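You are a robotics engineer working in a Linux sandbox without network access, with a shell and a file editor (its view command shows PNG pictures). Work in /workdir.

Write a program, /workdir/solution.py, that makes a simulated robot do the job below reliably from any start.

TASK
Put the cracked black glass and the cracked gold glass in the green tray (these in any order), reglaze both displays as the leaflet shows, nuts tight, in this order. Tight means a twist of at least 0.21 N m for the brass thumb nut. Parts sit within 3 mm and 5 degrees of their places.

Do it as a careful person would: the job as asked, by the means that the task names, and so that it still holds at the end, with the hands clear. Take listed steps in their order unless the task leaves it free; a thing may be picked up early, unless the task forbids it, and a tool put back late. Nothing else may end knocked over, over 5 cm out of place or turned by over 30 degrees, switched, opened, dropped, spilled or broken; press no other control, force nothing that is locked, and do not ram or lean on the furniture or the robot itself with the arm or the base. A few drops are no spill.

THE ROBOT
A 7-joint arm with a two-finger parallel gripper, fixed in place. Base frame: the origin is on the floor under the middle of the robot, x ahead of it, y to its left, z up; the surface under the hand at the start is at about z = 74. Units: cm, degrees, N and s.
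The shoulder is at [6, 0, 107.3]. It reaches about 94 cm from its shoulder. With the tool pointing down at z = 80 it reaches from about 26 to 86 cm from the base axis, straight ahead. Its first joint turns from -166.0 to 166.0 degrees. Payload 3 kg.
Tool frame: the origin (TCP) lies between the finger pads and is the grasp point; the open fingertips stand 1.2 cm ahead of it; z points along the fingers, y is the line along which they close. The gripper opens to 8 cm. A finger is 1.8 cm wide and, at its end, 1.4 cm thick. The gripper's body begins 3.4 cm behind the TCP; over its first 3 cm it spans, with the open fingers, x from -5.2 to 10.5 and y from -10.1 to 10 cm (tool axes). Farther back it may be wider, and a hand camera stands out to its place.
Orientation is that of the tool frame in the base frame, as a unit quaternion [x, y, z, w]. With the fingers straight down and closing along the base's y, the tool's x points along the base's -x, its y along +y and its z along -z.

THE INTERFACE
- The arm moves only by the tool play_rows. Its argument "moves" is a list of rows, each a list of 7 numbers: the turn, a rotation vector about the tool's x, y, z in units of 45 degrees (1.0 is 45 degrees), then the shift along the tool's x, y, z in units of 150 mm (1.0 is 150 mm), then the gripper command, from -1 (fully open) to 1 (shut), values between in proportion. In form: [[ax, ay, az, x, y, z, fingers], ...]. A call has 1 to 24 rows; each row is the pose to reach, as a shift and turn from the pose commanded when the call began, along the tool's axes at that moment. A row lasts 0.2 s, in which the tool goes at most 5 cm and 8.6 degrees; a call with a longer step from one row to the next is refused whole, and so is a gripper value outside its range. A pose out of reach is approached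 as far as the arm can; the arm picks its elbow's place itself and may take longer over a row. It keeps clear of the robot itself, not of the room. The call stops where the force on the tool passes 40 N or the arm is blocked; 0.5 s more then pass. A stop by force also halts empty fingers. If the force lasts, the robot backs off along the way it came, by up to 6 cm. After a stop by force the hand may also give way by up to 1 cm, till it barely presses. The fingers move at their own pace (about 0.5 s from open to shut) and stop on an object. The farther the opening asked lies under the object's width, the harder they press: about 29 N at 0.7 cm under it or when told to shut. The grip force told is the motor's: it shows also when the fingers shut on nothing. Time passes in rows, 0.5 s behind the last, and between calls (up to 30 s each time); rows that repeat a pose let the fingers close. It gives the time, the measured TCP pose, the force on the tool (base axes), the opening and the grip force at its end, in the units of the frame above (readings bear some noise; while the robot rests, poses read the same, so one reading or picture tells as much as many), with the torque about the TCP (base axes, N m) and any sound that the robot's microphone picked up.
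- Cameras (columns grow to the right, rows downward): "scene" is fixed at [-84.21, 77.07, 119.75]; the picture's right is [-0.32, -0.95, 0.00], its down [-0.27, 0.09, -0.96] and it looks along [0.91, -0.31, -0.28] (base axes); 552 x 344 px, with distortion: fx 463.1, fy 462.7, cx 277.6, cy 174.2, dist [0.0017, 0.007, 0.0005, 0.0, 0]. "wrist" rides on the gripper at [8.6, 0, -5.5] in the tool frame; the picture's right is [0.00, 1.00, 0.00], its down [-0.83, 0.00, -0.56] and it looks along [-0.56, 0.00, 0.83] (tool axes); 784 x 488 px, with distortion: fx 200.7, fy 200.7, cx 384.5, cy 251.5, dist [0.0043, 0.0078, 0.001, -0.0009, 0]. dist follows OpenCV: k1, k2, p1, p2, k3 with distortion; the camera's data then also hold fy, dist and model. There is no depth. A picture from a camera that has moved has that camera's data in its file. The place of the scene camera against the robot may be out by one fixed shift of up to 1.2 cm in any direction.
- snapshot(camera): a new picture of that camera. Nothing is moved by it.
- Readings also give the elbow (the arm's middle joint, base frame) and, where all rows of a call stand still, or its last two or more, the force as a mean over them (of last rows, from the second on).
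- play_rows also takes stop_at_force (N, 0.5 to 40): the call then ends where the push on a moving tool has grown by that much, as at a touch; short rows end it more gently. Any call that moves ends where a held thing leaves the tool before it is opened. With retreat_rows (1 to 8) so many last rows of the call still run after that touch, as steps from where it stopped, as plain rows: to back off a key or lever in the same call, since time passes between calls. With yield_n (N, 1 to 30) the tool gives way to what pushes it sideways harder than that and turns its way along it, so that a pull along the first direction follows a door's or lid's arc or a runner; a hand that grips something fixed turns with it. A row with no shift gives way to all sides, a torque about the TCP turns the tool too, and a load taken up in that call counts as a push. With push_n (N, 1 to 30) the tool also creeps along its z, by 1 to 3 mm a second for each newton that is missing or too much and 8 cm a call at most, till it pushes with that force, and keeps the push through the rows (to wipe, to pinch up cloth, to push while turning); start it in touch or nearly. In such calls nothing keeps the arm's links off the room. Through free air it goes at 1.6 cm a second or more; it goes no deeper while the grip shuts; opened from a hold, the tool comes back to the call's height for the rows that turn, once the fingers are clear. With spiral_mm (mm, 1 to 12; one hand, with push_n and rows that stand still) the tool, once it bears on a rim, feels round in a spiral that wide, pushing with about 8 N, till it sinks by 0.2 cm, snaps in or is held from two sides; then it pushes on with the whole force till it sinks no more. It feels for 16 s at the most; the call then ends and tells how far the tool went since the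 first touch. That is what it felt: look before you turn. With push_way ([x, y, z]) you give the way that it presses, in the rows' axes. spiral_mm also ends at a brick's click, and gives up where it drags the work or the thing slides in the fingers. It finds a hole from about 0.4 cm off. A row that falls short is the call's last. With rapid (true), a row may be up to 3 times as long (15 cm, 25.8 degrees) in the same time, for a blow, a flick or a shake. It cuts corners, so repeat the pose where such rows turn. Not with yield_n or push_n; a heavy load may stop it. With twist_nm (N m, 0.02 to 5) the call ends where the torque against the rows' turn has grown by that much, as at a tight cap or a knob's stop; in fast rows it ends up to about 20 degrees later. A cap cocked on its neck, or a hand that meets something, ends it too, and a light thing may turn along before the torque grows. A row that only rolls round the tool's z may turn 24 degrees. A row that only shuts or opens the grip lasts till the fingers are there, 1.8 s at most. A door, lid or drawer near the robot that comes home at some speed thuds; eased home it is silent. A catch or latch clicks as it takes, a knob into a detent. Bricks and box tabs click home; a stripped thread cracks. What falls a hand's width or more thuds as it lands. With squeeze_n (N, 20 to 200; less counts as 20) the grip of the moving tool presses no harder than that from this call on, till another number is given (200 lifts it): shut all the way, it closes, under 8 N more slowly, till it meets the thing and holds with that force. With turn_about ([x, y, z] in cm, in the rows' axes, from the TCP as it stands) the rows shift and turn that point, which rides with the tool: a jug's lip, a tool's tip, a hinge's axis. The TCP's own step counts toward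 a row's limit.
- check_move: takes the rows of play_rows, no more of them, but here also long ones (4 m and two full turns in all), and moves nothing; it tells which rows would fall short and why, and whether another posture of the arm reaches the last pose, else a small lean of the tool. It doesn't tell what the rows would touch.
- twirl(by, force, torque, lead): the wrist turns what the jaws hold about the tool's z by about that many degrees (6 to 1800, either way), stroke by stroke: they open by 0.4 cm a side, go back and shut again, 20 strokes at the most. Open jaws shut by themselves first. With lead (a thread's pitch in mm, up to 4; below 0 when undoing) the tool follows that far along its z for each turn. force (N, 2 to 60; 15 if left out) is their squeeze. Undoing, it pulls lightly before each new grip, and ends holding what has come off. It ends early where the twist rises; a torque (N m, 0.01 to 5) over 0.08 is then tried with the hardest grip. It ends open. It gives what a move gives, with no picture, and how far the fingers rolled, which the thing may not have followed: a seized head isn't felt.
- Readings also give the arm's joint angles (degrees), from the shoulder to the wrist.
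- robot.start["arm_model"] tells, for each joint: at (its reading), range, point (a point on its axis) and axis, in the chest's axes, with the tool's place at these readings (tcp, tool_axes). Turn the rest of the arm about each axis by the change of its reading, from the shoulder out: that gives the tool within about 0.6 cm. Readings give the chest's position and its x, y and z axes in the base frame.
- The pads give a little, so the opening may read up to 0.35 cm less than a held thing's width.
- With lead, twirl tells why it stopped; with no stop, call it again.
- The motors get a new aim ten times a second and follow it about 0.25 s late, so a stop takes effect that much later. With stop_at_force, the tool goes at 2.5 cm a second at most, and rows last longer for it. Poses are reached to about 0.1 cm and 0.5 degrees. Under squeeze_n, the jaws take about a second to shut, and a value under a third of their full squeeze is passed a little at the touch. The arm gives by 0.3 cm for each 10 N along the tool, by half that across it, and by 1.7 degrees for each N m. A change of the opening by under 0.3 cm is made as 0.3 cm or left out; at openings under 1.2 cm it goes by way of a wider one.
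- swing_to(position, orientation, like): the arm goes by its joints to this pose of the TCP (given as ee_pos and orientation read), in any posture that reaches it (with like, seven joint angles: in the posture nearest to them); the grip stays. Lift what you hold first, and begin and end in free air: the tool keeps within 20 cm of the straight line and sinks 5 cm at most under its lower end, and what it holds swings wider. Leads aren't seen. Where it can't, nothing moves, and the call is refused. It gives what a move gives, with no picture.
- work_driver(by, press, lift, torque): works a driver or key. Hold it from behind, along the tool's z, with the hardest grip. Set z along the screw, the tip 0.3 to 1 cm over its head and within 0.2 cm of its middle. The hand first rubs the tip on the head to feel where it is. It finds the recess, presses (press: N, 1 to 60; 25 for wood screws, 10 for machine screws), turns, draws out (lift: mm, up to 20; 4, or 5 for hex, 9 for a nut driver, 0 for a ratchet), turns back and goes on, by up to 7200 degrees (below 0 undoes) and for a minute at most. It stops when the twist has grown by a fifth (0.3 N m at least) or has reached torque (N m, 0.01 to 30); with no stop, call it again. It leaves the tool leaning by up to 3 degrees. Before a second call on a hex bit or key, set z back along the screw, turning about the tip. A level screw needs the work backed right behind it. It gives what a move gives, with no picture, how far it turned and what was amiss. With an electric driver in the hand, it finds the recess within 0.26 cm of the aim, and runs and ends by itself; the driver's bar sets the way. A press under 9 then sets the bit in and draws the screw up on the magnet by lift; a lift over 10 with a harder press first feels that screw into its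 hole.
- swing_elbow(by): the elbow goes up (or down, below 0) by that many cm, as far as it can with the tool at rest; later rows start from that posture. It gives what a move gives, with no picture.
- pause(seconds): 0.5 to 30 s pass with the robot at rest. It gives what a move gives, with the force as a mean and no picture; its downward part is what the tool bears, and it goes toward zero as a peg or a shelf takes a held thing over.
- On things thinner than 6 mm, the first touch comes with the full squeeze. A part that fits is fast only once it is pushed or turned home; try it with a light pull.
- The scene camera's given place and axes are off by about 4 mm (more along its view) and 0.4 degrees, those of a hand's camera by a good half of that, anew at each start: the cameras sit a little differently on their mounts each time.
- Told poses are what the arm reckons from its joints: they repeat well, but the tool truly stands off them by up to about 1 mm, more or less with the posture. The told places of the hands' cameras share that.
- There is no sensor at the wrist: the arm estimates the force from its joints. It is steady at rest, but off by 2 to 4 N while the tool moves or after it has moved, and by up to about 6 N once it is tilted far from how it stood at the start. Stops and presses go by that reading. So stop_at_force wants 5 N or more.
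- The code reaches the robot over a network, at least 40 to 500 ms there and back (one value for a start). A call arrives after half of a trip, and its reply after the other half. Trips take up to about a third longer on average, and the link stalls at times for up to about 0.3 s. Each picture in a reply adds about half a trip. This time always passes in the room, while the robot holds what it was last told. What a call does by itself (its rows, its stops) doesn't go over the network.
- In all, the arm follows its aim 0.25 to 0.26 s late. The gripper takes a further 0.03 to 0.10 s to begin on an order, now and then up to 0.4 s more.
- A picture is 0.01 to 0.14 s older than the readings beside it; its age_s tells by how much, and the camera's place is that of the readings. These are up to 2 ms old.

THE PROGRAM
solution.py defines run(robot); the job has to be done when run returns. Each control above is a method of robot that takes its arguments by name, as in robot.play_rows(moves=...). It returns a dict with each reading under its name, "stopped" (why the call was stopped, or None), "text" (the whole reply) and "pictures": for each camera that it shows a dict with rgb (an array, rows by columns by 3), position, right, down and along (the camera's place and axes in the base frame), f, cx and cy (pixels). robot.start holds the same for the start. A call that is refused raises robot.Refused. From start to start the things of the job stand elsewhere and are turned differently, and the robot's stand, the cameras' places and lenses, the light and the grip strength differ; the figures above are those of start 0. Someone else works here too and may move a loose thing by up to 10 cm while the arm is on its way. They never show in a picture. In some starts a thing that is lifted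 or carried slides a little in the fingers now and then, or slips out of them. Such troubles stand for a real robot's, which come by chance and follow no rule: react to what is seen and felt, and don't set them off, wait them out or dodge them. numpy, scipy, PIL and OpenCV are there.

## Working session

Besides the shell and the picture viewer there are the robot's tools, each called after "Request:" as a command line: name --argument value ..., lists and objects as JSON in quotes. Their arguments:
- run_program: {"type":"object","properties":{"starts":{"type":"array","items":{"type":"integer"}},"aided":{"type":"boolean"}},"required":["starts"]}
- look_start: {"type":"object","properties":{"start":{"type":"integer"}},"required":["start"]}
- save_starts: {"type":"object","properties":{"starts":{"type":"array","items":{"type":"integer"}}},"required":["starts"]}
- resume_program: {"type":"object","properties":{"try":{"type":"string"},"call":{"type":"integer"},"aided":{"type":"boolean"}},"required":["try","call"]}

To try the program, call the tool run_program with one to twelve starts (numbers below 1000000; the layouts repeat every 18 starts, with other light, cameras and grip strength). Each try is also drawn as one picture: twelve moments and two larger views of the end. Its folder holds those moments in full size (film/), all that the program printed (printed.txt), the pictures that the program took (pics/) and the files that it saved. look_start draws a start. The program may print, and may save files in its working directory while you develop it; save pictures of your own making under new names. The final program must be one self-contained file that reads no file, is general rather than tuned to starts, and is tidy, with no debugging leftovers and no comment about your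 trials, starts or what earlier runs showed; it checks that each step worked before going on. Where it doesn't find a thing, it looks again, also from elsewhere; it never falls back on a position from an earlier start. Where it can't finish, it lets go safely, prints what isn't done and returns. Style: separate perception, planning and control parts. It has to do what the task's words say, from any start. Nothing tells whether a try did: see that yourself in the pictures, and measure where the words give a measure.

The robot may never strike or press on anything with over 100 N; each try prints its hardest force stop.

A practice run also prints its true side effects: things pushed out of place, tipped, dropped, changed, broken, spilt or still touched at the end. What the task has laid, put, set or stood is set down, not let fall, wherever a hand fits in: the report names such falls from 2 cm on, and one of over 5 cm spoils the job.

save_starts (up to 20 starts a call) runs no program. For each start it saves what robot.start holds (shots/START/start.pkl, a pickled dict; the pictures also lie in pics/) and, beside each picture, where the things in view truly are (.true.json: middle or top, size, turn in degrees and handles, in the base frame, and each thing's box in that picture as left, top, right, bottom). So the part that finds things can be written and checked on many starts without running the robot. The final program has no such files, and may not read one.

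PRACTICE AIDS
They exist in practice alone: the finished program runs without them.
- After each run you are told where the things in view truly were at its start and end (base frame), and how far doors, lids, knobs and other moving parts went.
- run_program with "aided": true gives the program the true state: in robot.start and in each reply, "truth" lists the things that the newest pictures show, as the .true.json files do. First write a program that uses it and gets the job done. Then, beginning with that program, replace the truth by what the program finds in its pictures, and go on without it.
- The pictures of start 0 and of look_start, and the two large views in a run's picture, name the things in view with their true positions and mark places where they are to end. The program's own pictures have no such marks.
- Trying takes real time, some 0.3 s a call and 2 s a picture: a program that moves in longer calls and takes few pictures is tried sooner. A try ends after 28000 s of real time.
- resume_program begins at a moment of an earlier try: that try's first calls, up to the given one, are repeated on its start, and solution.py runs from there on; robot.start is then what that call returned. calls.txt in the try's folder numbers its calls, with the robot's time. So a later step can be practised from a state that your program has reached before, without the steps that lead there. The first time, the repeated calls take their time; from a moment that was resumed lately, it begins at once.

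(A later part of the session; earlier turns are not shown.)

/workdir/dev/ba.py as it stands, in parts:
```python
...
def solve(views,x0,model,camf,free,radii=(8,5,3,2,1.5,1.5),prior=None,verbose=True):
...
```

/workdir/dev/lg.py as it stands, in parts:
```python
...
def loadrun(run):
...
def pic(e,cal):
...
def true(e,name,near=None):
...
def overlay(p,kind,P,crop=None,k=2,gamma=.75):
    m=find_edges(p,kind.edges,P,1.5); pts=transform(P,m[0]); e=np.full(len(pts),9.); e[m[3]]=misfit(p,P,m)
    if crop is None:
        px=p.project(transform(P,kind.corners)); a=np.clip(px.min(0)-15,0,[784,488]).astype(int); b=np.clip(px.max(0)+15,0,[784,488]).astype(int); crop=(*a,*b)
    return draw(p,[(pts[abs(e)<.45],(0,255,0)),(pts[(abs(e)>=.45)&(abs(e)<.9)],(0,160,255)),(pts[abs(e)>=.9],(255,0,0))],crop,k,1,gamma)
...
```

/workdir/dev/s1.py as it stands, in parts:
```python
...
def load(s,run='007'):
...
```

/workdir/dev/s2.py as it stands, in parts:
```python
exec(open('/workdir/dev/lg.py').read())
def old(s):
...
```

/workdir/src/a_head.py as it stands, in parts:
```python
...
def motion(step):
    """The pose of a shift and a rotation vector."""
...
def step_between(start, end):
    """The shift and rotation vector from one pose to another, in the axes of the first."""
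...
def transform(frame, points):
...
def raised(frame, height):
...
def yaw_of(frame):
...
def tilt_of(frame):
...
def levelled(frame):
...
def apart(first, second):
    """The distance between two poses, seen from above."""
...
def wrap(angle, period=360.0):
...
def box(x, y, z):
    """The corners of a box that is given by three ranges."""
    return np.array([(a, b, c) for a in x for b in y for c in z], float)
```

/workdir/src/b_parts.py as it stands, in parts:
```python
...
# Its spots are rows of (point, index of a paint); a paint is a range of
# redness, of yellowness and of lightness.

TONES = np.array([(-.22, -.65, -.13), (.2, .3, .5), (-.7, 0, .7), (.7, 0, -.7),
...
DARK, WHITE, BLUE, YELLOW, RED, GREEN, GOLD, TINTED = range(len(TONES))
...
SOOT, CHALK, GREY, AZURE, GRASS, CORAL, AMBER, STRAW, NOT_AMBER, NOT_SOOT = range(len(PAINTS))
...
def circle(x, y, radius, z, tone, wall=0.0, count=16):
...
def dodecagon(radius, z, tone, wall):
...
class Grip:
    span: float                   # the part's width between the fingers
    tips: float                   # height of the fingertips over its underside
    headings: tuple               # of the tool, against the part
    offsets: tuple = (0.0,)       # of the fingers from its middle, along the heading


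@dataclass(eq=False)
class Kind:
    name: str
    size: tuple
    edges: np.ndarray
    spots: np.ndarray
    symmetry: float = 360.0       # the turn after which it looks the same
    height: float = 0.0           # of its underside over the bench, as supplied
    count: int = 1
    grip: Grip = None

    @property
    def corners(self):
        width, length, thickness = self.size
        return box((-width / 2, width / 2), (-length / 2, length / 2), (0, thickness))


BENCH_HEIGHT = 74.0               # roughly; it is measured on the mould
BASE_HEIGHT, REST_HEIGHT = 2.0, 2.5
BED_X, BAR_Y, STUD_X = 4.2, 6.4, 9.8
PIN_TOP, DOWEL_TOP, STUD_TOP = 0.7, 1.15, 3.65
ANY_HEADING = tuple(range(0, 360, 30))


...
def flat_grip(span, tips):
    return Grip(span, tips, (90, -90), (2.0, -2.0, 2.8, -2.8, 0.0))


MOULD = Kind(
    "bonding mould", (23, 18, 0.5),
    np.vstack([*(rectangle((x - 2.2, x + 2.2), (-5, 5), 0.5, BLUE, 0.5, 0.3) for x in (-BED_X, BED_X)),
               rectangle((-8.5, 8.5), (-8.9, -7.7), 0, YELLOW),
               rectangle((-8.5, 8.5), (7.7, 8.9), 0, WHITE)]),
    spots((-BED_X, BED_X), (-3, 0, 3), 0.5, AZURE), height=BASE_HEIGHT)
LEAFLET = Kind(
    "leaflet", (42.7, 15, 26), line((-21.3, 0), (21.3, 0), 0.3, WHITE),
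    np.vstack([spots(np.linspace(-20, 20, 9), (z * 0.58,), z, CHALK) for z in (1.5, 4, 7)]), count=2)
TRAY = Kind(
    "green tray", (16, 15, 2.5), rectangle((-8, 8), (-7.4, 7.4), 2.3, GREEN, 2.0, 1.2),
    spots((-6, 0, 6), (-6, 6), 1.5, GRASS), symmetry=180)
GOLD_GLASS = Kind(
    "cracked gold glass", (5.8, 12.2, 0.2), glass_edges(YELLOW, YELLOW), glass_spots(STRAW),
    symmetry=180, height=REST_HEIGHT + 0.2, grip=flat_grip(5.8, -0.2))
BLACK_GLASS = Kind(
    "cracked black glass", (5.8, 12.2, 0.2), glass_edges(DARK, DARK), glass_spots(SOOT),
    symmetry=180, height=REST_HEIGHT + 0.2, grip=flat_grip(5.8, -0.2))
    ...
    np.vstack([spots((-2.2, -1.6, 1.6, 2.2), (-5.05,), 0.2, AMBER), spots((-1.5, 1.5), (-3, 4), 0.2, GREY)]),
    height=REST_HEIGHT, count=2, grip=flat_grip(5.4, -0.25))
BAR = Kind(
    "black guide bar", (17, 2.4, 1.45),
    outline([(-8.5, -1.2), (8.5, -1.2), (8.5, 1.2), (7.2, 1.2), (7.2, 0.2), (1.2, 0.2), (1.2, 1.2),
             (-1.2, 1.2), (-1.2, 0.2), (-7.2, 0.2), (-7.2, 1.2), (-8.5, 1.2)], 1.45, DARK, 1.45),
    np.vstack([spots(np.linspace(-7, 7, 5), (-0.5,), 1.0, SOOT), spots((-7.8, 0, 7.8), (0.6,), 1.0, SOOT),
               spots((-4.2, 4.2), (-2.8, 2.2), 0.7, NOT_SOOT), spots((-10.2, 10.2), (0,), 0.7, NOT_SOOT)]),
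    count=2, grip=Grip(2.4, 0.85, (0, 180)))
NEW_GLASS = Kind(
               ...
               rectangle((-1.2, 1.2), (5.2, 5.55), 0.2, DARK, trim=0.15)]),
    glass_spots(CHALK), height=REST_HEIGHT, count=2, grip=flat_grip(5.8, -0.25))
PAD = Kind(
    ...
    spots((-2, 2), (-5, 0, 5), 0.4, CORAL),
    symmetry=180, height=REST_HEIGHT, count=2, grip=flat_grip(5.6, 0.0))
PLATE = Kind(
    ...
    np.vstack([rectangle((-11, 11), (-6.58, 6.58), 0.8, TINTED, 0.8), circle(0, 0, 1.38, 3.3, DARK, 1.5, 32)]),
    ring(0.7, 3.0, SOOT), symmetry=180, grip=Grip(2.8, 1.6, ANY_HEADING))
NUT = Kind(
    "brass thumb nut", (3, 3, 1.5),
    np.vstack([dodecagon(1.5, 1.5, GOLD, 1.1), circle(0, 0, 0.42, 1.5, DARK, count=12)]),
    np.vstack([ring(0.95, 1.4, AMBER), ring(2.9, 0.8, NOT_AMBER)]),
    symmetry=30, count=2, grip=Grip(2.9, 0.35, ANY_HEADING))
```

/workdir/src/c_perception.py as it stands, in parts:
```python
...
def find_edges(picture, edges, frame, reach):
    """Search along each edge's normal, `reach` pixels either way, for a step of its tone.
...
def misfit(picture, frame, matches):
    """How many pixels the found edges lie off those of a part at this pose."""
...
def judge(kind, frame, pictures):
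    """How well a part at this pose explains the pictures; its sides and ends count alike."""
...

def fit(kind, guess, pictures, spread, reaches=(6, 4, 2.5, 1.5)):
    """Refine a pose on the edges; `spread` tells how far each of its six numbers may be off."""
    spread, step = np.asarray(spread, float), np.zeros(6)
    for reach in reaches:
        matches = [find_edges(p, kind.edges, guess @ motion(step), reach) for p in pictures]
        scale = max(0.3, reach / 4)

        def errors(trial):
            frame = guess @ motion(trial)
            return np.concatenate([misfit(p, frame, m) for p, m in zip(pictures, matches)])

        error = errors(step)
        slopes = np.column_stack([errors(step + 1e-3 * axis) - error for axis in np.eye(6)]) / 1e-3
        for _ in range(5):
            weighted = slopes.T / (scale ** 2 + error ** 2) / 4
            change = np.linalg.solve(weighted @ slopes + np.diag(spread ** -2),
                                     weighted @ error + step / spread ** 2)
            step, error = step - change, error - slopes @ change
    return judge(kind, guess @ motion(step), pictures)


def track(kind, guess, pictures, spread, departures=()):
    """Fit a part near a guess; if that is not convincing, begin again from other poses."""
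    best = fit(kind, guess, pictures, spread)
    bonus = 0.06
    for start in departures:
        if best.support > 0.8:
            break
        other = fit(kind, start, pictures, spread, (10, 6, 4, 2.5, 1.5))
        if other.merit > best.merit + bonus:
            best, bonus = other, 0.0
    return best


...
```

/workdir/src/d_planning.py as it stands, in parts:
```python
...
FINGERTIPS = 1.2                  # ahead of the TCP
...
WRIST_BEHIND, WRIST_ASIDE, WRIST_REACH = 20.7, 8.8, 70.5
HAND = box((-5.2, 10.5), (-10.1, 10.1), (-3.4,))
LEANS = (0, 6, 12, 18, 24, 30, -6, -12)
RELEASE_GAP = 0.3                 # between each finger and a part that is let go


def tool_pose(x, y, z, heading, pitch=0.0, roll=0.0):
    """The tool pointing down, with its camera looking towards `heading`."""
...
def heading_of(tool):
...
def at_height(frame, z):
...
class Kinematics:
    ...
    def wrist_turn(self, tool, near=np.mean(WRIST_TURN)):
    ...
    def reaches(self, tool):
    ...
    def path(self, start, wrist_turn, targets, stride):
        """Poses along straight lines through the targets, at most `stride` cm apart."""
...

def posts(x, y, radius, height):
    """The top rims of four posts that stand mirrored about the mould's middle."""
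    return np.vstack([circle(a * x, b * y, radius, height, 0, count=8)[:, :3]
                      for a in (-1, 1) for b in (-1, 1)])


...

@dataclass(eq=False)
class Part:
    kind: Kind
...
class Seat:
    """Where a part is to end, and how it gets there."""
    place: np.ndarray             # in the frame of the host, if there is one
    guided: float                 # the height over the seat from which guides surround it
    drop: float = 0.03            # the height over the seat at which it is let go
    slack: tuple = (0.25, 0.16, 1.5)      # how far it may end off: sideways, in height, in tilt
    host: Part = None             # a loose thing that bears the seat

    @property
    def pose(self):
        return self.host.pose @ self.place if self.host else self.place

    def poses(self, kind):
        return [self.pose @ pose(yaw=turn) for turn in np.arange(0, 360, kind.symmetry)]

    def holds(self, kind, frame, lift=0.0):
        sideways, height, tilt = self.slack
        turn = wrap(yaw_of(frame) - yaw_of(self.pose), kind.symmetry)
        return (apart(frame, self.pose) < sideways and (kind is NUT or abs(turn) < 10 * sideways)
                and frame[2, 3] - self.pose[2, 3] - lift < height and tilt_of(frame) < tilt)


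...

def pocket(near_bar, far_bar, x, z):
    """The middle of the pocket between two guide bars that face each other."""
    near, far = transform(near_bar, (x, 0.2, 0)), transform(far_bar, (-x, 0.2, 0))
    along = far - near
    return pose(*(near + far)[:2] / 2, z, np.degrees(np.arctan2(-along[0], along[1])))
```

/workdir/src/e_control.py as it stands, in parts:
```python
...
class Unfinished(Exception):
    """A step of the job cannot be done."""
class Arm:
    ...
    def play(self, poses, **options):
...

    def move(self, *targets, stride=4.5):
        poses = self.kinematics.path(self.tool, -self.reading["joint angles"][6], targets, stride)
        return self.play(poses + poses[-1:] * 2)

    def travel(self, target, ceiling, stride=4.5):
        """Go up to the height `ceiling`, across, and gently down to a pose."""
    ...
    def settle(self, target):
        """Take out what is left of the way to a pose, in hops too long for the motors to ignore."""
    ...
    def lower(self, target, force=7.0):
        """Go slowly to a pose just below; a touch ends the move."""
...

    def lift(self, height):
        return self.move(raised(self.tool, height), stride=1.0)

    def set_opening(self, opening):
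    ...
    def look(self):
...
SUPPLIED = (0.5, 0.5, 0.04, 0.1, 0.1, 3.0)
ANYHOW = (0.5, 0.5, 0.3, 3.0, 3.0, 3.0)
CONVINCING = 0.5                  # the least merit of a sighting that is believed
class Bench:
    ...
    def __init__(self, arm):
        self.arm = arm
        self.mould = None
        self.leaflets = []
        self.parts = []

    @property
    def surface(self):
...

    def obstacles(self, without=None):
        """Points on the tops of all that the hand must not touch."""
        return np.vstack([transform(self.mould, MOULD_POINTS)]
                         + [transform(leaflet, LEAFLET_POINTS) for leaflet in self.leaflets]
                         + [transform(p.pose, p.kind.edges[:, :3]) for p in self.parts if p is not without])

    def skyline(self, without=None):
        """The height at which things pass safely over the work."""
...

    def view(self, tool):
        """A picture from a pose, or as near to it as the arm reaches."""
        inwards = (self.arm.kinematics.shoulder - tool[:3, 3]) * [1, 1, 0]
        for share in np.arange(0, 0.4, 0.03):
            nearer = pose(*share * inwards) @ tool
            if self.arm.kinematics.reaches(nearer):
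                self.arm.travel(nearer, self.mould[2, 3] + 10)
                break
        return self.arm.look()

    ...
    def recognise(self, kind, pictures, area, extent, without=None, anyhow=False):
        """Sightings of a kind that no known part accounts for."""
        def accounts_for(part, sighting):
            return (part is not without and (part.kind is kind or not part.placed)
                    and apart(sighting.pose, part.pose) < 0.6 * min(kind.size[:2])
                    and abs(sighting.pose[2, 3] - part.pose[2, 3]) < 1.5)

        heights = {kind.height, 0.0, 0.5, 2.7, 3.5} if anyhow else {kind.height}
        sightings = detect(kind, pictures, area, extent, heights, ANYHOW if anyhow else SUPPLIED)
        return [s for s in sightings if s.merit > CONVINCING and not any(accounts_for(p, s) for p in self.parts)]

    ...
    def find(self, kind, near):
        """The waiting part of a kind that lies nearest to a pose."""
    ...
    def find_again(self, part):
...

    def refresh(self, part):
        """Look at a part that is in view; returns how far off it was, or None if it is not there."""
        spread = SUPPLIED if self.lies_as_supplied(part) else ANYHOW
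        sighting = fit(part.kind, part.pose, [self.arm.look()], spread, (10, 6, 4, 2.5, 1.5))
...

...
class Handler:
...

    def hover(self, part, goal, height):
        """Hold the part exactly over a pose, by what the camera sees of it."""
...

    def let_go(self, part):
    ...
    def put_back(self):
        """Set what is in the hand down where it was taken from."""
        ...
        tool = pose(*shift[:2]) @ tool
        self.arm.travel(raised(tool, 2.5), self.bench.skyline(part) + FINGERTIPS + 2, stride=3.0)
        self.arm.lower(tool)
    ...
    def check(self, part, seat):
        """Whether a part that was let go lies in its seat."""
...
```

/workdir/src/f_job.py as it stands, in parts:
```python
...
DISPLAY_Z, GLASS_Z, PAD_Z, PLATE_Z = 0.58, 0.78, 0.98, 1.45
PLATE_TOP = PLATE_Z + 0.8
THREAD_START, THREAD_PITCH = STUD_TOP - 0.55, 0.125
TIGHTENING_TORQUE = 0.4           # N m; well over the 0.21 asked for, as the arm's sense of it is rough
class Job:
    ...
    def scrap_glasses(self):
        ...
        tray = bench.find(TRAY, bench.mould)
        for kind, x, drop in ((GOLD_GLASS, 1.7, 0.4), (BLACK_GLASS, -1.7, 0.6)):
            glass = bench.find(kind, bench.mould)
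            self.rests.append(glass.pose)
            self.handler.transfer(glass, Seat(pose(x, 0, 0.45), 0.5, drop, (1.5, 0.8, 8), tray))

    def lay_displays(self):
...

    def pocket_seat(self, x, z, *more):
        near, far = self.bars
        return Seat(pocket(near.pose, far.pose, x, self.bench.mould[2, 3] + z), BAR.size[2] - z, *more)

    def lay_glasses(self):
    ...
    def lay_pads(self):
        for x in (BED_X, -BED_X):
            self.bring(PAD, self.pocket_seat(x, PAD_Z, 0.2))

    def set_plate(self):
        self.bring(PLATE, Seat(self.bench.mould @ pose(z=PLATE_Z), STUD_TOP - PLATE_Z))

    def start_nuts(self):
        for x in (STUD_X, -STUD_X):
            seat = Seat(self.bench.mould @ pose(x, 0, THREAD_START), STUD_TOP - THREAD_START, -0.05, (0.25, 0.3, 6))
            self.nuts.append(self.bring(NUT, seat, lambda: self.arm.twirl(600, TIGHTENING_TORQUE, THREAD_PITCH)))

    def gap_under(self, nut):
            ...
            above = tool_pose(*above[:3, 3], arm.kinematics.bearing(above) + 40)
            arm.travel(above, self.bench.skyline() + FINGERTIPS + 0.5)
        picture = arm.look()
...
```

View /tmp/a.png

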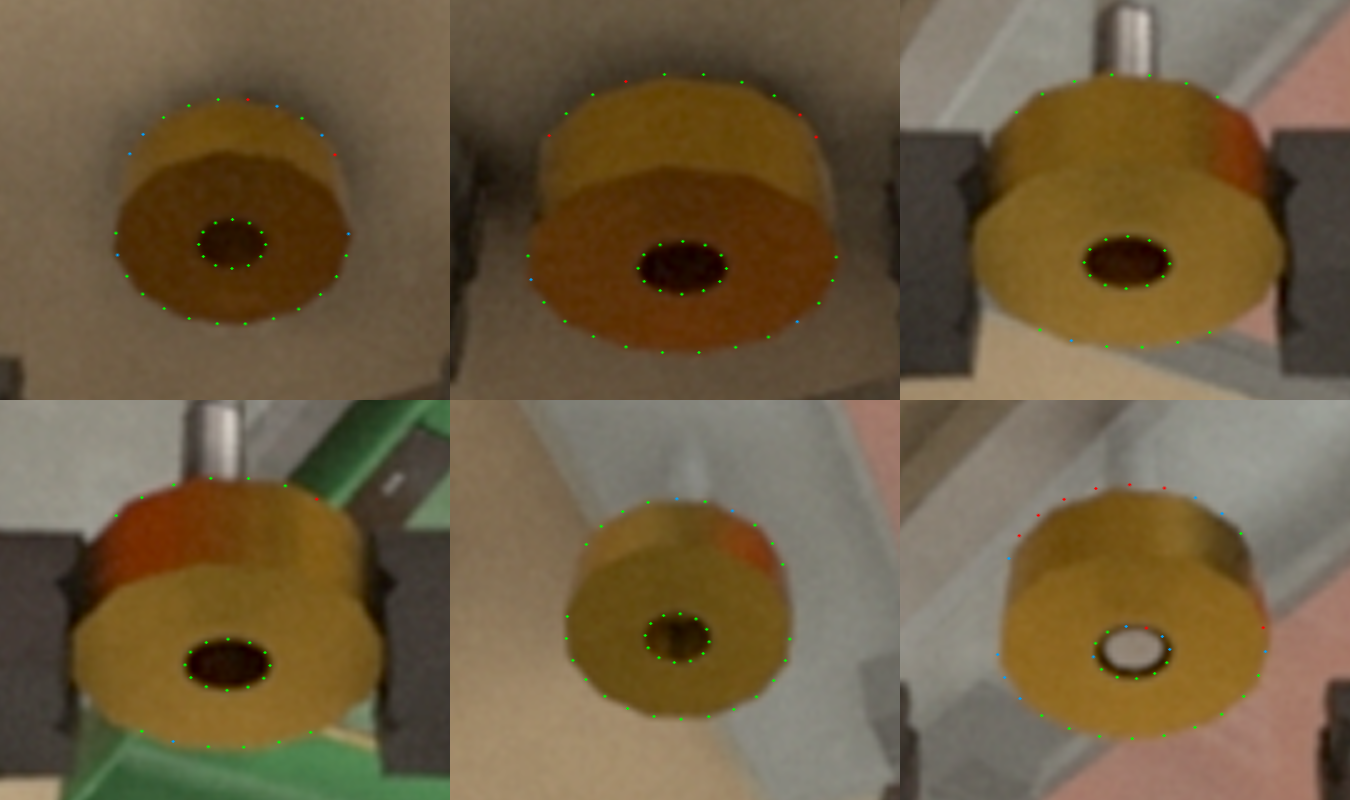

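```bash
cd /workdir && cat > /tmp/n2.py <<'EOF'
exec(open('/workdir/dev/lg.py').read())
M,cal,E=loadrun('016_start1')
def get(c): return min(E,key=lambda e:abs(e['call']-c))
groups=[((658,664),-2),((747,753),-2),((908,927,946,965,984),2.25),((919,938,957,976),2.25)]
P0=[];pics=[]
for cs,z in groups:
    ps=[pic(get(c),cal) for c in cs]; pics.append(ps)
    e=get(cs[0]); P=at_height(true(e,'brass thumb nut',e['tool']),M[2,3]+z)
    P0.append(max((fit(NUT,P@pose(yaw=y),ps,(.3,.3,.005,.01,.01,8)) for y in (0,10,20)),key=lambda s:s.merit).pose)
    print(np.linalg.solve(M,P0[-1])[:3,3])
def edges(r,top,wall,hole): return np.vstack([dodecagon(r,top,GOLD,wall),circle(0,0,hole,top,DARK,count=12)])
for gi in ([0],[1],[2],[3]):
    x=np.r_[1.5,1.5,1.1,.42,np.zeros(2)]
    for it in range(4):
        ed=edges(*x[:4]); data=[]
        P=P0[gi[0]]@pose(*x[4:6])
        for p in pics[gi[0]]:
            m=find_edges(p,ed,P,2.5)
            data.append((p,m))
        def res(y):
            out=[]
            Q=P0[gi[0]]@pose(*y[4:6])
            for p,m in data:
                pts=m[0].copy(); hole=np.hypot(*pts[:,:2].T)<.8; low=pts[:,2]<1
                pts[:,:2]*=np.where(hole,y[3]/x[3],y[0]/x[0])[:,None]
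                pts[:,2]=np.where(low,y[1]-y[2],y[1])
                out.append(misfit(p,Q,(pts,*m[1:])))
            return np.concatenate(out)
        r=least_squares(res,x,loss='soft_l1',f_scale=.3); x=r.x
    print(gi,x.round(3),np.std(r.fun),np.linalg.solve(M,P0[gi[0]]@pose(*x[4:6]))[:3,3])
EOF
python3 /tmp/n2.py 2>&1 | tail -12
```

```text
[ 37.41 -11.99  -2.  ]
[ 35.11 -18.5   -2.  ]
[ 9.83 -0.17  2.25]
[-9.78 -0.14  2.25]
[0] [ 1.49  1.5   1.07  0.42 -0.   -0.  ] 0.42699712580051463 [ 37.41 -11.99  -2.  ]
[1] [1.49 1.51 1.08 0.41 0.01 0.  ] 0.488801634303713 [ 35.1  -18.49  -2.  ]
[2] [  3.53   1.76  11.57 -20.28   0.06  10.61] 0.9117907775609368 [2.95 7.92 2.25]
[3] [  3.09 -18.5  -20.7    1.74   0.8   -0.49] 1.7980161211026668 [-10.7    0.05   2.25]
```

```bash
cd /workdir && cp -r src /tmp/src_v1 && python3 - <<'EOF'
import re
def sub(path, old, new, count=1):
    s=open(path).read(); assert old in s, (path, old[:60]); open(path,'w').write(s.replace(old,new,count))
B='src/b_parts.py'
sub(B,'''# redness, of yellowness and of lightness.
''','''# redness, of yellowness and of lightness. Its faces are the rectangles that a
# hand meets from above, each as the pose of its middle and its two half sizes.
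''')
sub(B,'''@dataclass
class Grip:''','''def face(x, y, z, half_x, half_y):
    return [(pose(x, y, z), (half_x, half_y))]


def mirrored_faces(x, y, *rest):
    return [each for a in {x, -x} for b in {y, -y} for each in face(a, b, *rest)]


@dataclass
class Grip:''')
sub(B,'''    offsets: tuple = (0.0,)       # of the fingers from its middle, along the heading
''','''    offsets: tuple = (0.0,)       # of the fingers from its middle, along the heading
    play: tuple = (0.15, 0.05, 0.3, 2, 3, 1)      # how far it may shift and turn between them
''')
sub(B,'''    grip: Grip = None

''','''    grip: Grip = None
    faces: list = None

    def __post_init__(self):
        width, length, thickness = self.size
        self.faces = self.faces or face(0, 0, thickness, width / 2, length / 2)

''')
sub(B,'''ANY_HEADING = tuple(range(0, 360, 30))
''','''TALLEST_PART = 3.5
''')
sub(B,'''    return Grip(span, tips, (90, -90), (2.0, -2.0, 2.8, -2.8, 0.0))
''','''    return Grip(span, tips, (90, -90), (2.0, -2.0, 2.8, -2.8, 0.0))


def round_grip(span, tips, headings):
    return Grip(span, tips, headings, play=(0.008, 0.008, 0.3, 1, 2, 4))
''')
sub(B,'''0.5, AZURE), height=BASE_HEIGHT)''','''0.5, AZURE), height=BASE_HEIGHT,
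    faces=(face(0, 0, 0, 11.5, 9) + mirrored_faces(BED_X, 0, 0.5, 2.2, 5)
           + mirrored_faces(STUD_X, 0, STUD_TOP, 0.4, 0.4) + mirrored_faces(7.8, 6.8, DOWEL_TOP, 0.3, 0.3)
           + [each for x, y in ((-3, 4.2), (3, 4.2), (-1.9, 5.9), (1.9, 5.9))
              for each in mirrored_faces(BED_X + x, y, PIN_TOP, 0.2, 0.2)]))''')
sub(B,'''for z in (1.5, 4, 7)]), count=2)''','''for z in (1.5, 4, 7)]),
    count=2, faces=[(motion([0, 7, 13, 60, 0, 0]), (22, 15))])
REST_FACES = face(0, 0, 0, 2.5, 7)''')
sub(B,'''1.5, GRASS), symmetry=180)''','''1.5, GRASS), symmetry=180,
    faces=face(0, 0, 0.4, 8, 7.5) + mirrored_faces(7.85, 0, 2.5, 0.15, 7.5) + mirrored_faces(0, 7.35, 2.5, 8, 0.15))''')
s=open(B).read()
s=s.replace('flat_grip(5.8, -0.2))','flat_grip(5.8, -0.8))').replace('flat_grip(5.4, -0.25)','flat_grip(5.4, -0.75)').replace('flat_grip(5.8, -0.25)','flat_grip(5.8, -0.75)')
s=s.replace('flat_grip(5.6, 0.0)','flat_grip(5.6, -0.5)').replace('Grip(2.4, 0.85, (0, 180))','Grip(2.4, 0.4, (0, 180))')
s=s.replace('symmetry=180, grip=Grip(2.8, 1.6, ANY_HEADING))','''symmetry=180, grip=round_grip(2.8, 1.5, (90, -90, 60, -60, 120, -120)),
    faces=face(0, 0, 0.8, 11, 6.6) + face(0, 0, 3.5, 1.4, 1.4))''').replace('Grip(2.9, 0.35, ANY_HEADING)','round_grip(2.9, 0.25, range(0, 360, 30))')
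s=s.replace('dodecagon(1.5, 1.5, GOLD, 1.1)','dodecagon(1.49, 1.5, GOLD, 1.08)')
s=s.replace('''
    @property
    def corners(self):
        width, length, thickness = self.size
        return box((-width / 2, width / 2), (-length / 2, length / 2), (0, thickness))
''','')
open(B,'w').write(s)

A='src/a_head.py'
sub(A,'''    """The corners of a box that is given by three ranges."""
    return np.array([(a, b, c) for a in x for b in y for c in z], float)
''','''    """The corners of a box that is given by three ranges."""
    return np.array([(a, b, c) for a in x for b in y for c in z], float)


def grid(x, y, z, spacing):
    """Points all over a level rectangle that is given by two ranges."""
    xs, ys = (np.linspace(*ends, int(np.ptp(ends) / spacing) + 2) for ends in (x, y))
    return box(xs, ys, (z,))
''')

C='src/c_perception.py'
sub(C,'''def fit(kind, guess, pictures, spread, reaches=(6, 4, 2.5, 1.5)):
    """Refine a pose on the edges; `spread` tells how far each of its six numbers may be off."""
    spread, step = np.asarray(spread, float), np.zeros(6)
    for reach in reaches:
        matches = [find_edges(p, kind.edges, guess @ motion(step), reach) for p in pictures]
        scale = max(0.3, reach / 4)

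        def errors(trial):
            frame = guess @ motion(trial)
''','''def fit(kind, guess, pictures, spread, reaches=(6, 4, 2.5, 1.5), pivot=None):
    """Refine a pose on the edges.

    `spread` tells how far it may be off along and about the axes of `pivot`, or else its own.
    """
    pivot = guess if pivot is None else pivot
    spread, step, lever = np.asarray(spread, float), np.zeros(6), np.linalg.solve(pivot, guess)
    for reach in reaches:
        matches = [find_edges(p, kind.edges, pivot @ motion(step) @ lever, reach) for p in pictures]
        scale = max(0.3, reach / 4)

        def errors(trial):
            frame = pivot @ motion(trial) @ lever
''')
sub(C,'''    return judge(kind, guess @ motion(step), pictures)
''','''    return judge(kind, pivot @ motion(step) @ lever, pictures)
''')
sub(C,'''def track(kind, guess, pictures, spread, departures=()):
    """Fit a part near a guess; if that is not convincing, begin again from other poses."""
    best = fit(kind, guess, pictures, spread)
    bonus = 0.06
    for start in departures:
        if best.support > 0.8:
            break
        other = fit(kind, start, pictures, spread, (10, 6, 4, 2.5, 1.5))
        if other.merit > best.merit + bonus:
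            best, bonus = other, 0.0
    return best
''','''def track(kind, guess, pictures, contact):
    """Fit a part that the fingers hold at the level pose `contact`; it may have slid or swung there."""
    best, bonus = fit(kind, guess, pictures, kind.grip.play, pivot=contact), 0.06
    for slide, swing in product((0, -0.5, 0.5, -1.0), (0, 5, -5, 12, -12, 22, -22)):
        if best.support > 0.8:
            break
        start = contact @ motion([0, 0, slide, 0, swing, 0]) @ np.linalg.solve(contact, guess)
        other = fit(kind, start, pictures, kind.grip.play, (10, 6, 4, 2.5, 1.5), contact)
        if other.merit > best.merit + bonus:
            best, bonus = other, 0.0
    return best
''')

D='src/d_planning.py'
s=open(D).read()
s=s.replace('HAND = box((-5.2, 10.5), (-10.1, 10.1), (-3.4,))','HAND = grid((-5.2, 10.5), (-10.1, 10.1), -3.4, 1.5)')
s=s.replace('''RELEASE_GAP = 0.3                 # between each finger and a part that is let go
''','''RELEASE_GAP = 0.3                 # between each finger and a part that is let go
HIGHEST_RELEASE = 1.3             # over a seat, where the fingers cannot go lower
''')
i=s.index('def posts(')
s=s[:i]+'''class Relief:
    """The top faces of all that the hand must not touch, over a level floor."""

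    def __init__(self, bodies, floor):
        frames = np.array([place @ middle for place, faces in bodies for middle, _ in faces])
        frames[:, :3, 2] = (0, 0, 1)
        self.inverses = np.linalg.inv(frames)
        self.halves = np.array([halves for _, faces in bodies for _, halves in faces])
        self.floor = floor

    def room(self, points, margin):
        """How far points can sink before they meet a face that is widened by a margin."""
        local = self.inverses[:, :3, :3] @ points.T + self.inverses[:, :3, 3:]
        over = (abs(local[:, :2]) < self.halves[..., None] + margin).all(1)
        return np.min(local[:, 2][over], initial=points[:, 2].min() - self.floor)


def finger_points(narrowest, widest):
    """Points on the undersides of the fingers as they move between two openings."""
    back = widest / 2 + 1.4
    finger = np.vstack([grid((-0.9, 0.9), (narrowest / 2, back), FINGERTIPS, 0.45),
                        grid((-1.1, 1.1), (back, back + 1.5), -0.8, 0.6)])
    return np.vstack([finger, finger * [1, -1, 1]])


def shortfall(relief, tool, span, gap, clearance):
    """How far the tool has to stay over a pose for open fingers to keep clear, and what that costs."""
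    hand = relief.room(transform(tool, HAND), 0.8) - 0.5
    fingers = [relief.room(transform(tool, finger_points(span + 2 * margin, span + 2 * gap)), margin)
               for margin in (0.08, 0.4)]
    needed, wanted = (max(0.0, clearance - min(room, hand)) for room in fingers)
    return needed, 10 * needed + 8 * min(wanted - needed, 1.0)


def release_height(relief, tool, span):
    """How far over a pose the tool lets go, and what that costs."""
    height, cost = shortfall(relief, tool, span, RELEASE_GAP, 0.1)
    return height, cost if height < HIGHEST_RELEASE else np.inf


@dataclass(eq=False)
class Part:
    kind: Kind
    pose: np.ndarray
    placed: bool = False


@dataclass
class Seat:
    """Where a part is to end, and how it gets there."""
    place: np.ndarray             # in the frame of the host, if there is one
    guided: float                 # the height over the seat from which guides surround it
    slack: tuple = (0.25, 0.16, 1.5)      # how far it may end off: sideways, in height, in tilt
    host: Part = None             # a loose thing that bears the seat
    studded: bool = False         # whether the way down over studs may have to be felt for

    @property
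    def pose(self):
        return self.host.pose @ self.place if self.host else self.place

    def poses(self, kind):
        return [self.pose @ pose(yaw=turn) for turn in np.arange(0, 360, kind.symmetry)]

    def holds(self, kind, frame, lift=0.0):
        sideways, height, tilt = self.slack
        turn = wrap(yaw_of(frame) - yaw_of(self.pose), kind.symmetry)
        return (apart(frame, self.pose) < sideways and (kind is NUT or abs(turn) < 10 * sideways)
                and frame[2, 3] - self.pose[2, 3] - lift < height and tilt_of(frame) < tilt)


@dataclass
class Grasp:
    tool: np.ndarray              # in the part's frame
    opening: float                # of the fingers on their way down


def plan_grasp(kind, part, goals, relief, centre, kinematics):
    """The best way to hold a part both where it lies and at one of the goals, or None.

    The fingers go as deep as there is room for, so that a part may slide in them and still be held.
    The hand stays as far as it can on the side of `centre`, where the bench is known to be free.
    """
    grip, thickness, best, least = kind.grip, kind.size[2], None, np.inf
    for lean, offset, heading in product(LEANS, grip.offsets, grip.headings):
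        grasp = pose(yaw=heading) @ tool_pose(offset, 0, grip.tips, 0, lean) @ pose(z=-FINGERTIPS)
        tool = part @ grasp
        overhang = np.linalg.norm(transform(tool, HAND) - centre, axis=1).max()
        cost = ((1.5 if lean < 0 else 1.0) * abs(lean) + abs(offset) - 0.4 * offset
                + abs(kinematics.wrist_turn(tool) - 20) / 60 + 0.5 * max(overhang - 30, 0))
        if cost >= least or not (kinematics.reaches(tool) and kinematics.reaches(raised(tool, 6))):
            continue
        options = [(*shortfall(relief, tool, grip.span, gap, min(0.15, thickness - 0.25)), gap)
                   for gap in (0.7, 0.45, 0.25)]
        rise, crowding, gap = min(options, key=lambda option: option[1] - 5 * option[2])
        if grip.tips + rise - 0.9 * abs(np.sin(np.radians(lean))) > max(0.7 * thickness - 0.05, 0):
            continue
        cost += crowding + 5 * (0.7 - gap)
        grasp = np.linalg.solve(part, raised(tool, rise))
        for goal in goals:
            total = cost + placing_cost(kind, goal @ grasp, relief, kinematics) if cost < least else np.inf
            if total < least:
                best, least = Grasp(grasp, grip.span + 2 * gap), total
    return best


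def placing_cost(kind, tool, relief, kinematics):
    if not (kinematics.reaches(tool) and kinematics.reaches(raised(tool, 5))):
        return np.inf
    return release_height(relief, tool, kind.grip.span)[1] + abs(kinematics.wrist_turn(tool) - 20) / 60


def choose_goal(kind, goals, hold, relief, kinematics):
    """Of equally good poses for a part in the hand, the one that the arm suits best, or None."""
    costs = [placing_cost(kind, goal @ np.linalg.inv(hold), relief, kinematics) for goal in goals]
    return goals[np.argmin(costs)] if np.isfinite(min(costs)) else None


def nudge(attempt, caught):
    """How far to aim off a seat, in its axes, after a part was caught at these poses against it."""
    pattern = [(0, 0), (0, 0), (0, 0), (1, 0), (-1, 0), (0, 1), (0, -1), (1, 1), (-1, -1)]
    downhill = sum(p[:2, 2] / np.linalg.norm(p[:2, 2]) for p in caught if tilt_of(p) > 1.2)
    return 0.06 * (np.clip(downhill, -2, 2) + np.array(pattern[attempt % len(pattern)]))


'''+s[s.index('def pocket('):]
open(D,'w').write(s)
EOF
python3 - <<'EOF'
import re
def sub(path, old, new, count=1):
    s=open(path).read(); assert old in s, (path, old[:60]); open(path,'w').write(s.replace(old,new,count))
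E='/workdir/src/e_control.py'
sub(E,'''    def move(self, *targets, stride=4.5):
        poses = self.kinematics.path(self.tool, -self.reading["joint angles"][6], targets, stride)
        return self.play(poses + poses[-1:] * 2)
''','''    def route(self, *targets, stride=4.5):
        return self.kinematics.path(self.tool, -self.reading["joint angles"][6], targets, stride)

    def move(self, *targets, stride=4.5):
        poses = self.route(*targets, stride=stride)
        return self.play(poses + poses[-1:] * 2)
''')
sub(E,'''    def lift(self, height):''','''    def feel_way_down(self):
        """Press lightly and circle, till what is held finds its studs and sinks."""
        return self.play([self.tool] * 3, push_n=6, spiral_mm=3,
                         push_way=[float(-z) for z in self.tool[2, :3]])

    def lift(self, height):''')
s=open(E).read()
a=s.index('    def obstacles(self'); b=s.index('    def view(self, tool)')
s=s[:a]+'''    def relief(self, without=None, floor=0.0):
        bodies = ([(self.mould, MOULD.faces)] + [(leaflet, LEAFLET.faces) for leaflet in self.leaflets]
                  + [(rest, REST_FACES) for rest in self.rests]
                  + [(part.pose, part.kind.faces) for part in self.parts if part is not without])
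        return Relief(bodies, self.surface[2, 3] + floor)

    def clear_height(self, target, load=None):
        """The least height at which the tool, and a part that it holds, pass safely to over a pose."""
        arm = self.arm
        openings = sorted([arm.opening, arm.asked_opening])
        riders = [finger_points(*openings), HAND - [0, 0, -0.5]]
        if load:
            width, length, _ = load.kind.size
            underside = grid((-width / 2, width / 2), (-length / 2, length / 2), -0.6, 1.5)
            riders.append(transform(np.linalg.solve(arm.tool, load.pose), underside))
        relief, riders = self.relief(load, TALLEST_PART), np.vstack(riders)
        route = [arm.tool, *arm.route(at_height(target, arm.tool[2, 3]), stride=1.5)]
        room = min(relief.room(transform(tool, riders), 1.0) for tool in route)
        return arm.tool[2, 3] - room + (0.6 if load else 1.5)

'''+s[b:]
s=s.replace('''        self.leaflets = []
''','''        self.leaflets = []
        self.rests = []           # the tops of those that a part was taken from
''')
a=s.index('        def accounts_for(part'); b=s.index('        heights = {kind.height')
s=s[:a]+'''        def accounts_for(part, sighting):
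            return (part is not without and apart(sighting.pose, part.pose) < 0.6 * min(kind.size[:2])
                    and fit(part.kind, part.pose, pictures, SUPPLIED).merit > sighting.merit - 0.1)

'''+s[b:]
a=s.index('    def refresh(self, part)')
s=s[:a]+'''    def refresh(self, part, pictures):
        """Correct the pose of a part that is in view; returns by how much, or None if it is not there."""
        guess, spread = part.pose, ANYHOW
        if self.lies_as_supplied(part):
            guess, spread = at_height(levelled(guess), self.surface[2, 3] + part.kind.height), SUPPLIED
        sighting = fit(part.kind, guess, pictures, spread, (10, 6, 4, 2.5, 1.5))
        if sighting.merit < 0.8 * CONVINCING:
            return None
        change, part.pose = step_between(part.pose, sighting.pose), sighting.pose
        return np.linalg.norm(change[:3])

    def lies_as_supplied(self, part):
        return abs(part.pose[2, 3] - self.surface[2, 3] - part.kind.height) < 0.22 and tilt_of(part.pose) < 1


class Handler:
    """Picks parts up and sets them down, looking before and after each move that counts."""

    def __init__(self, arm, bench):
        self.arm, self.bench = arm, bench
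        self.hold = None          # the pose of the part in the hand, in the tool's frame
        self.taken = None         # that part, and its pose and the tool's as it was taken

    def transfer(self, part, seat, fasten=None):
        """Bring a part to its seat; `fasten` is done there before it is let go."""
        for _ in range(8):
            if self.pick(part, seat) and self.place(part, seat):
                if fasten:
                    fasten()
                self.let_go(part)
                part.placed = self.check(part, seat)
            if not part.placed:
                self.put_back()
                self.bench.find_again(part)
                part.placed = seat.holds(part.kind, part.pose)
            if part.placed:
                return part
        raise Unfinished(f"the {part.kind.name} would not go into its place")

    def pick(self, part, seat):
        arm, bench, kind = self.arm, self.bench, part.kind
        grasp, picture = self.approach(part, seat)
        if grasp is None:
            return False
        tool = part.pose @ grasp.tool
        over = raised(tool, 0.5 + kind.size[2] - min(kind.grip.tips, 0))
        arm.move(over, stride=1.0)
        arm.settle(over)
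        arm.lower(tool, force=10)
        change = bench.refresh(part, [picture, arm.look()])
        if change is None or change > 0.25 or arm.tool[2, 3] > tool[2, 3] + 0.25:
            arm.lift(4)
            return False
        arm.set_opening(kind.grip.span - 0.8)
        if abs(arm.opening - kind.grip.span) > 0.45:
            self.let_go(part)
            return False
        if kind.height and bench.lies_as_supplied(part):
            bench.rests.append(part.pose)
        self.hold, self.taken = np.linalg.solve(arm.tool, part.pose), (part, part.pose, arm.tool)
        self.hold[1, 3] = 0.0
        arm.lift(1)
        return self.holds(part)

    def approach(self, part, seat):
        """Bring the open fingers over a part; returns the grasp and the picture that confirms it."""
        arm, bench, kind = self.arm, self.bench, part.kind
        for _ in range(4):
            grasp = self.plan(part, seat)
            arm.asked_opening = grasp.opening
            above = raised(part.pose @ grasp.tool, 3.5 - min(kind.grip.tips, 0))
            arm.travel(above, bench.clear_height(above))
            picture = arm.look()
            change = bench.refresh(part, [picture])
            if change is None:
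                break
            if change < 0.3:
                return grasp, picture
        return None, None

    def plan(self, part, seat):
        grasp = plan_grasp(part.kind, part.pose, seat.poses(part.kind), self.bench.relief(part),
                           self.bench.mould[:3, 3], self.arm.kinematics)
        if grasp is None:
            raise Unfinished(f"the {part.kind.name} lies where the hand cannot take it")
        return grasp

    def holds(self, part):
        """Whether the part is still between the fingers; if not, it is taken to lie under them."""
        if self.hold is not None:
            part.pose = self.arm.tool @ self.hold
        if self.arm.opening < part.kind.grip.span - 0.5:
            self.hold = None
        return self.hold is not None

    def measure_hold(self, part):
        """See how the part sits in the fingers now; returns whether it still does."""
        if not self.holds(part):
            return False
        tool = self.arm.tool
        contact = pose(*transform(tool, (0, 0, 0.4)), heading_of(tool))
        sighting = track(part.kind, part.pose, [self.arm.look()], contact)
        if sighting.merit > 0.6 * CONVINCING:
            self.hold, part.pose = np.linalg.solve(tool, sighting.pose), sighting.pose
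        return True

    def tool_for(self, goal, height=0.0):
        return raised(goal, height) @ np.linalg.inv(self.hold)

    def carry(self, part, seat):
        """Bring the part in the hand over its seat; returns the pose it is to take there, or None."""
        arm, bench, kind = self.arm, self.bench, part.kind
        for _ in range(4):
            goal = choose_goal(kind, seat.poses(kind), self.hold, bench.relief(part), arm.kinematics)
            if goal is None:
                return None
            above = self.tool_for(goal, seat.guided + 1.5)
            ceiling = max(bench.clear_height(above, part), above[2, 3])
            arm.travel(at_height(above, ceiling), ceiling, stride=3.0)
            if not self.measure_hold(part):
                return None
            change = bench.refresh(seat.host, [arm.look()]) if seat.host else 0.0
            if change is None:
                bench.find_again(seat.host)
            elif change < 0.5:
                return min(seat.poses(kind), key=lambda p: np.linalg.norm(step_between(p, goal)))
        return None

    def place(self, part, seat):
        """Bring the part in the hand into its seat, or just over it; returns whether it is there."""
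        arm = self.arm
        goal = self.carry(part, seat)
        if goal is None:
            return False
        caught = []
        for attempt in range(9):
            aim = goal @ pose(*nudge(attempt, caught))
            if not self.hover(part, aim, max(seat.guided, self.drop(part, aim)) + 0.3):
                return False
            drop = self.drop(part, aim)
            if drop > HIGHEST_RELEASE:
                return False
            arm.lower(self.tool_for(aim, drop))
            if seat.studded and self.holds(part) and part.pose[2, 3] > aim[2, 3] + drop + 0.2:
                arm.feel_way_down()
            if not self.measure_hold(part):
                return False
            if seat.holds(part.kind, part.pose, drop + 0.06):
                return True
            caught.append(np.linalg.solve(goal, part.pose))
            arm.lift(max(goal[2, 3] + seat.guided + 0.6 - part.pose[2, 3], 0.6))
        return False

    def drop(self, part, goal):
        """How far over its goal the part is when the fingers can go no lower."""
        return release_height(self.bench.relief(part), self.tool_for(goal), part.kind.grip.span)[0]

'''+s[s.index('    def hover(self'):]
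s=s.replace('self.arm.travel(raised(tool, 2.5), self.bench.skyline(part) + FINGERTIPS + 2, stride=3.0)','self.arm.travel(raised(tool, 2.5), self.bench.clear_height(tool, part), stride=3.0)')
s=s.replace('HAND - [0, 0, -0.5]','HAND + [0, 0, 0.5]')
open(E,'w').write(s)

F='/workdir/src/f_job.py'
sub(F,'''        for kind, x, drop in ((GOLD_GLASS, 1.7, 0.4), (BLACK_GLASS, -1.7, 0.6)):
            glass = bench.find(kind, bench.mould)
            self.rests.append(glass.pose)
            self.handler.transfer(glass, Seat(pose(x, 0, 0.45), 0.5, drop, (1.5, 0.8, 8), tray))
''','''        for kind, x in ((GOLD_GLASS, 1.5), (BLACK_GLASS, -1.5)):
            glass = bench.find(kind, bench.mould)
            self.rests.append(glass.pose)
            self.handler.transfer(glass, Seat(pose(x, 0, 0.6), 0.5, (1.5, 0.8, 8), tray))
''')
sub(F,'''    def pocket_seat(self, x, z, *more):
        near, far = self.bars
        return Seat(pocket(near.pose, far.pose, x, self.bench.mould[2, 3] + z), BAR.size[2] - z, *more)
''','''    def pocket_seat(self, x, z):
        near, far = self.bars
        return Seat(pocket(near.pose, far.pose, x, self.bench.mould[2, 3] + z), BAR.size[2] - z)
''')
sub(F,'self.pocket_seat(x, PAD_Z, 0.2)','self.pocket_seat(x, PAD_Z)')
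sub(F,'STUD_TOP - PLATE_Z))','STUD_TOP - PLATE_Z, studded=True))')
sub(F,'''            seat = Seat(self.bench.mould @ pose(x, 0, THREAD_START), STUD_TOP - THREAD_START, -0.05, (0.25, 0.3, 6))
''','''            seat = Seat(self.bench.mould @ pose(x, 0, THREAD_START), STUD_TOP - THREAD_START, (0.25, 0.25, 6),
                        studded=True)
''')
sub(F,'THREAD_START, THREAD_PITCH = STUD_TOP - 0.55, 0.125','THREAD_START, THREAD_PITCH = STUD_TOP - 0.6, 0.125')
sub(F,'arm.travel(above, self.bench.skyline() + FINGERTIPS + 0.5)','arm.travel(above, self.bench.clear_height(above))')
sub('/workdir/dev/lg.py','transform(P,kind.corners)','transform(P,kind.edges[:,:3])')
EOF
cd /workdir && cat dev/s2.py && ./build.sh
```

```text
exec(open('/workdir/dev/lg.py').read())
def old(s):
    M,log,tr=pickle.load(open(f'/workdir/runs/007_start{s}/survey.pkl','rb')); cal=Calibration(); pics=[]
    for T,o,shot,v,j in log: p=Picture(shot,cal); p.cover_gripper(T,o); pics.append(p)
    M,cal.values=pickle.load(open('/workdir/dev/cals.pkl','rb'))[s]
    return M,pics[-3:],tr
def new(r):
    M,cal,E=loadrun(r); S=[e for e in E if 'take_stock' in e['label']]
    return M,[pic(e,cal) for e in S],sum((e['truth'] for e in S),[])
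for a in sys.argv[1:]:
    M,sv,tr=old(int(a)) if len(a)<3 else new(a); o=[]; t=time.time()
    for k in (TRAY,GOLD_GLASS,BLACK_GLASS,NEW_GLASS,PAD,BAR,PLATE,NUT):
        fs=detect(k,sv,M@pose(z=-2),(54,33),[k.height],SUPPLIED)
        T=[np.array(x['centre']) for x in tr if x['name']==k.name]
        o.append(k.name.split()[-2][:3]+' '+' '.join(('*' if min([np.hypot(*(c[:2]-f.pose[:2,3])) for c in T] or [0])<1 else '')+f'{f.merit*100:.0f}' for f in fs[:k.count+1]))
    print(a,f'{time.time()-t:.0f}s',' | '.join(o))
1326 solution.py
```

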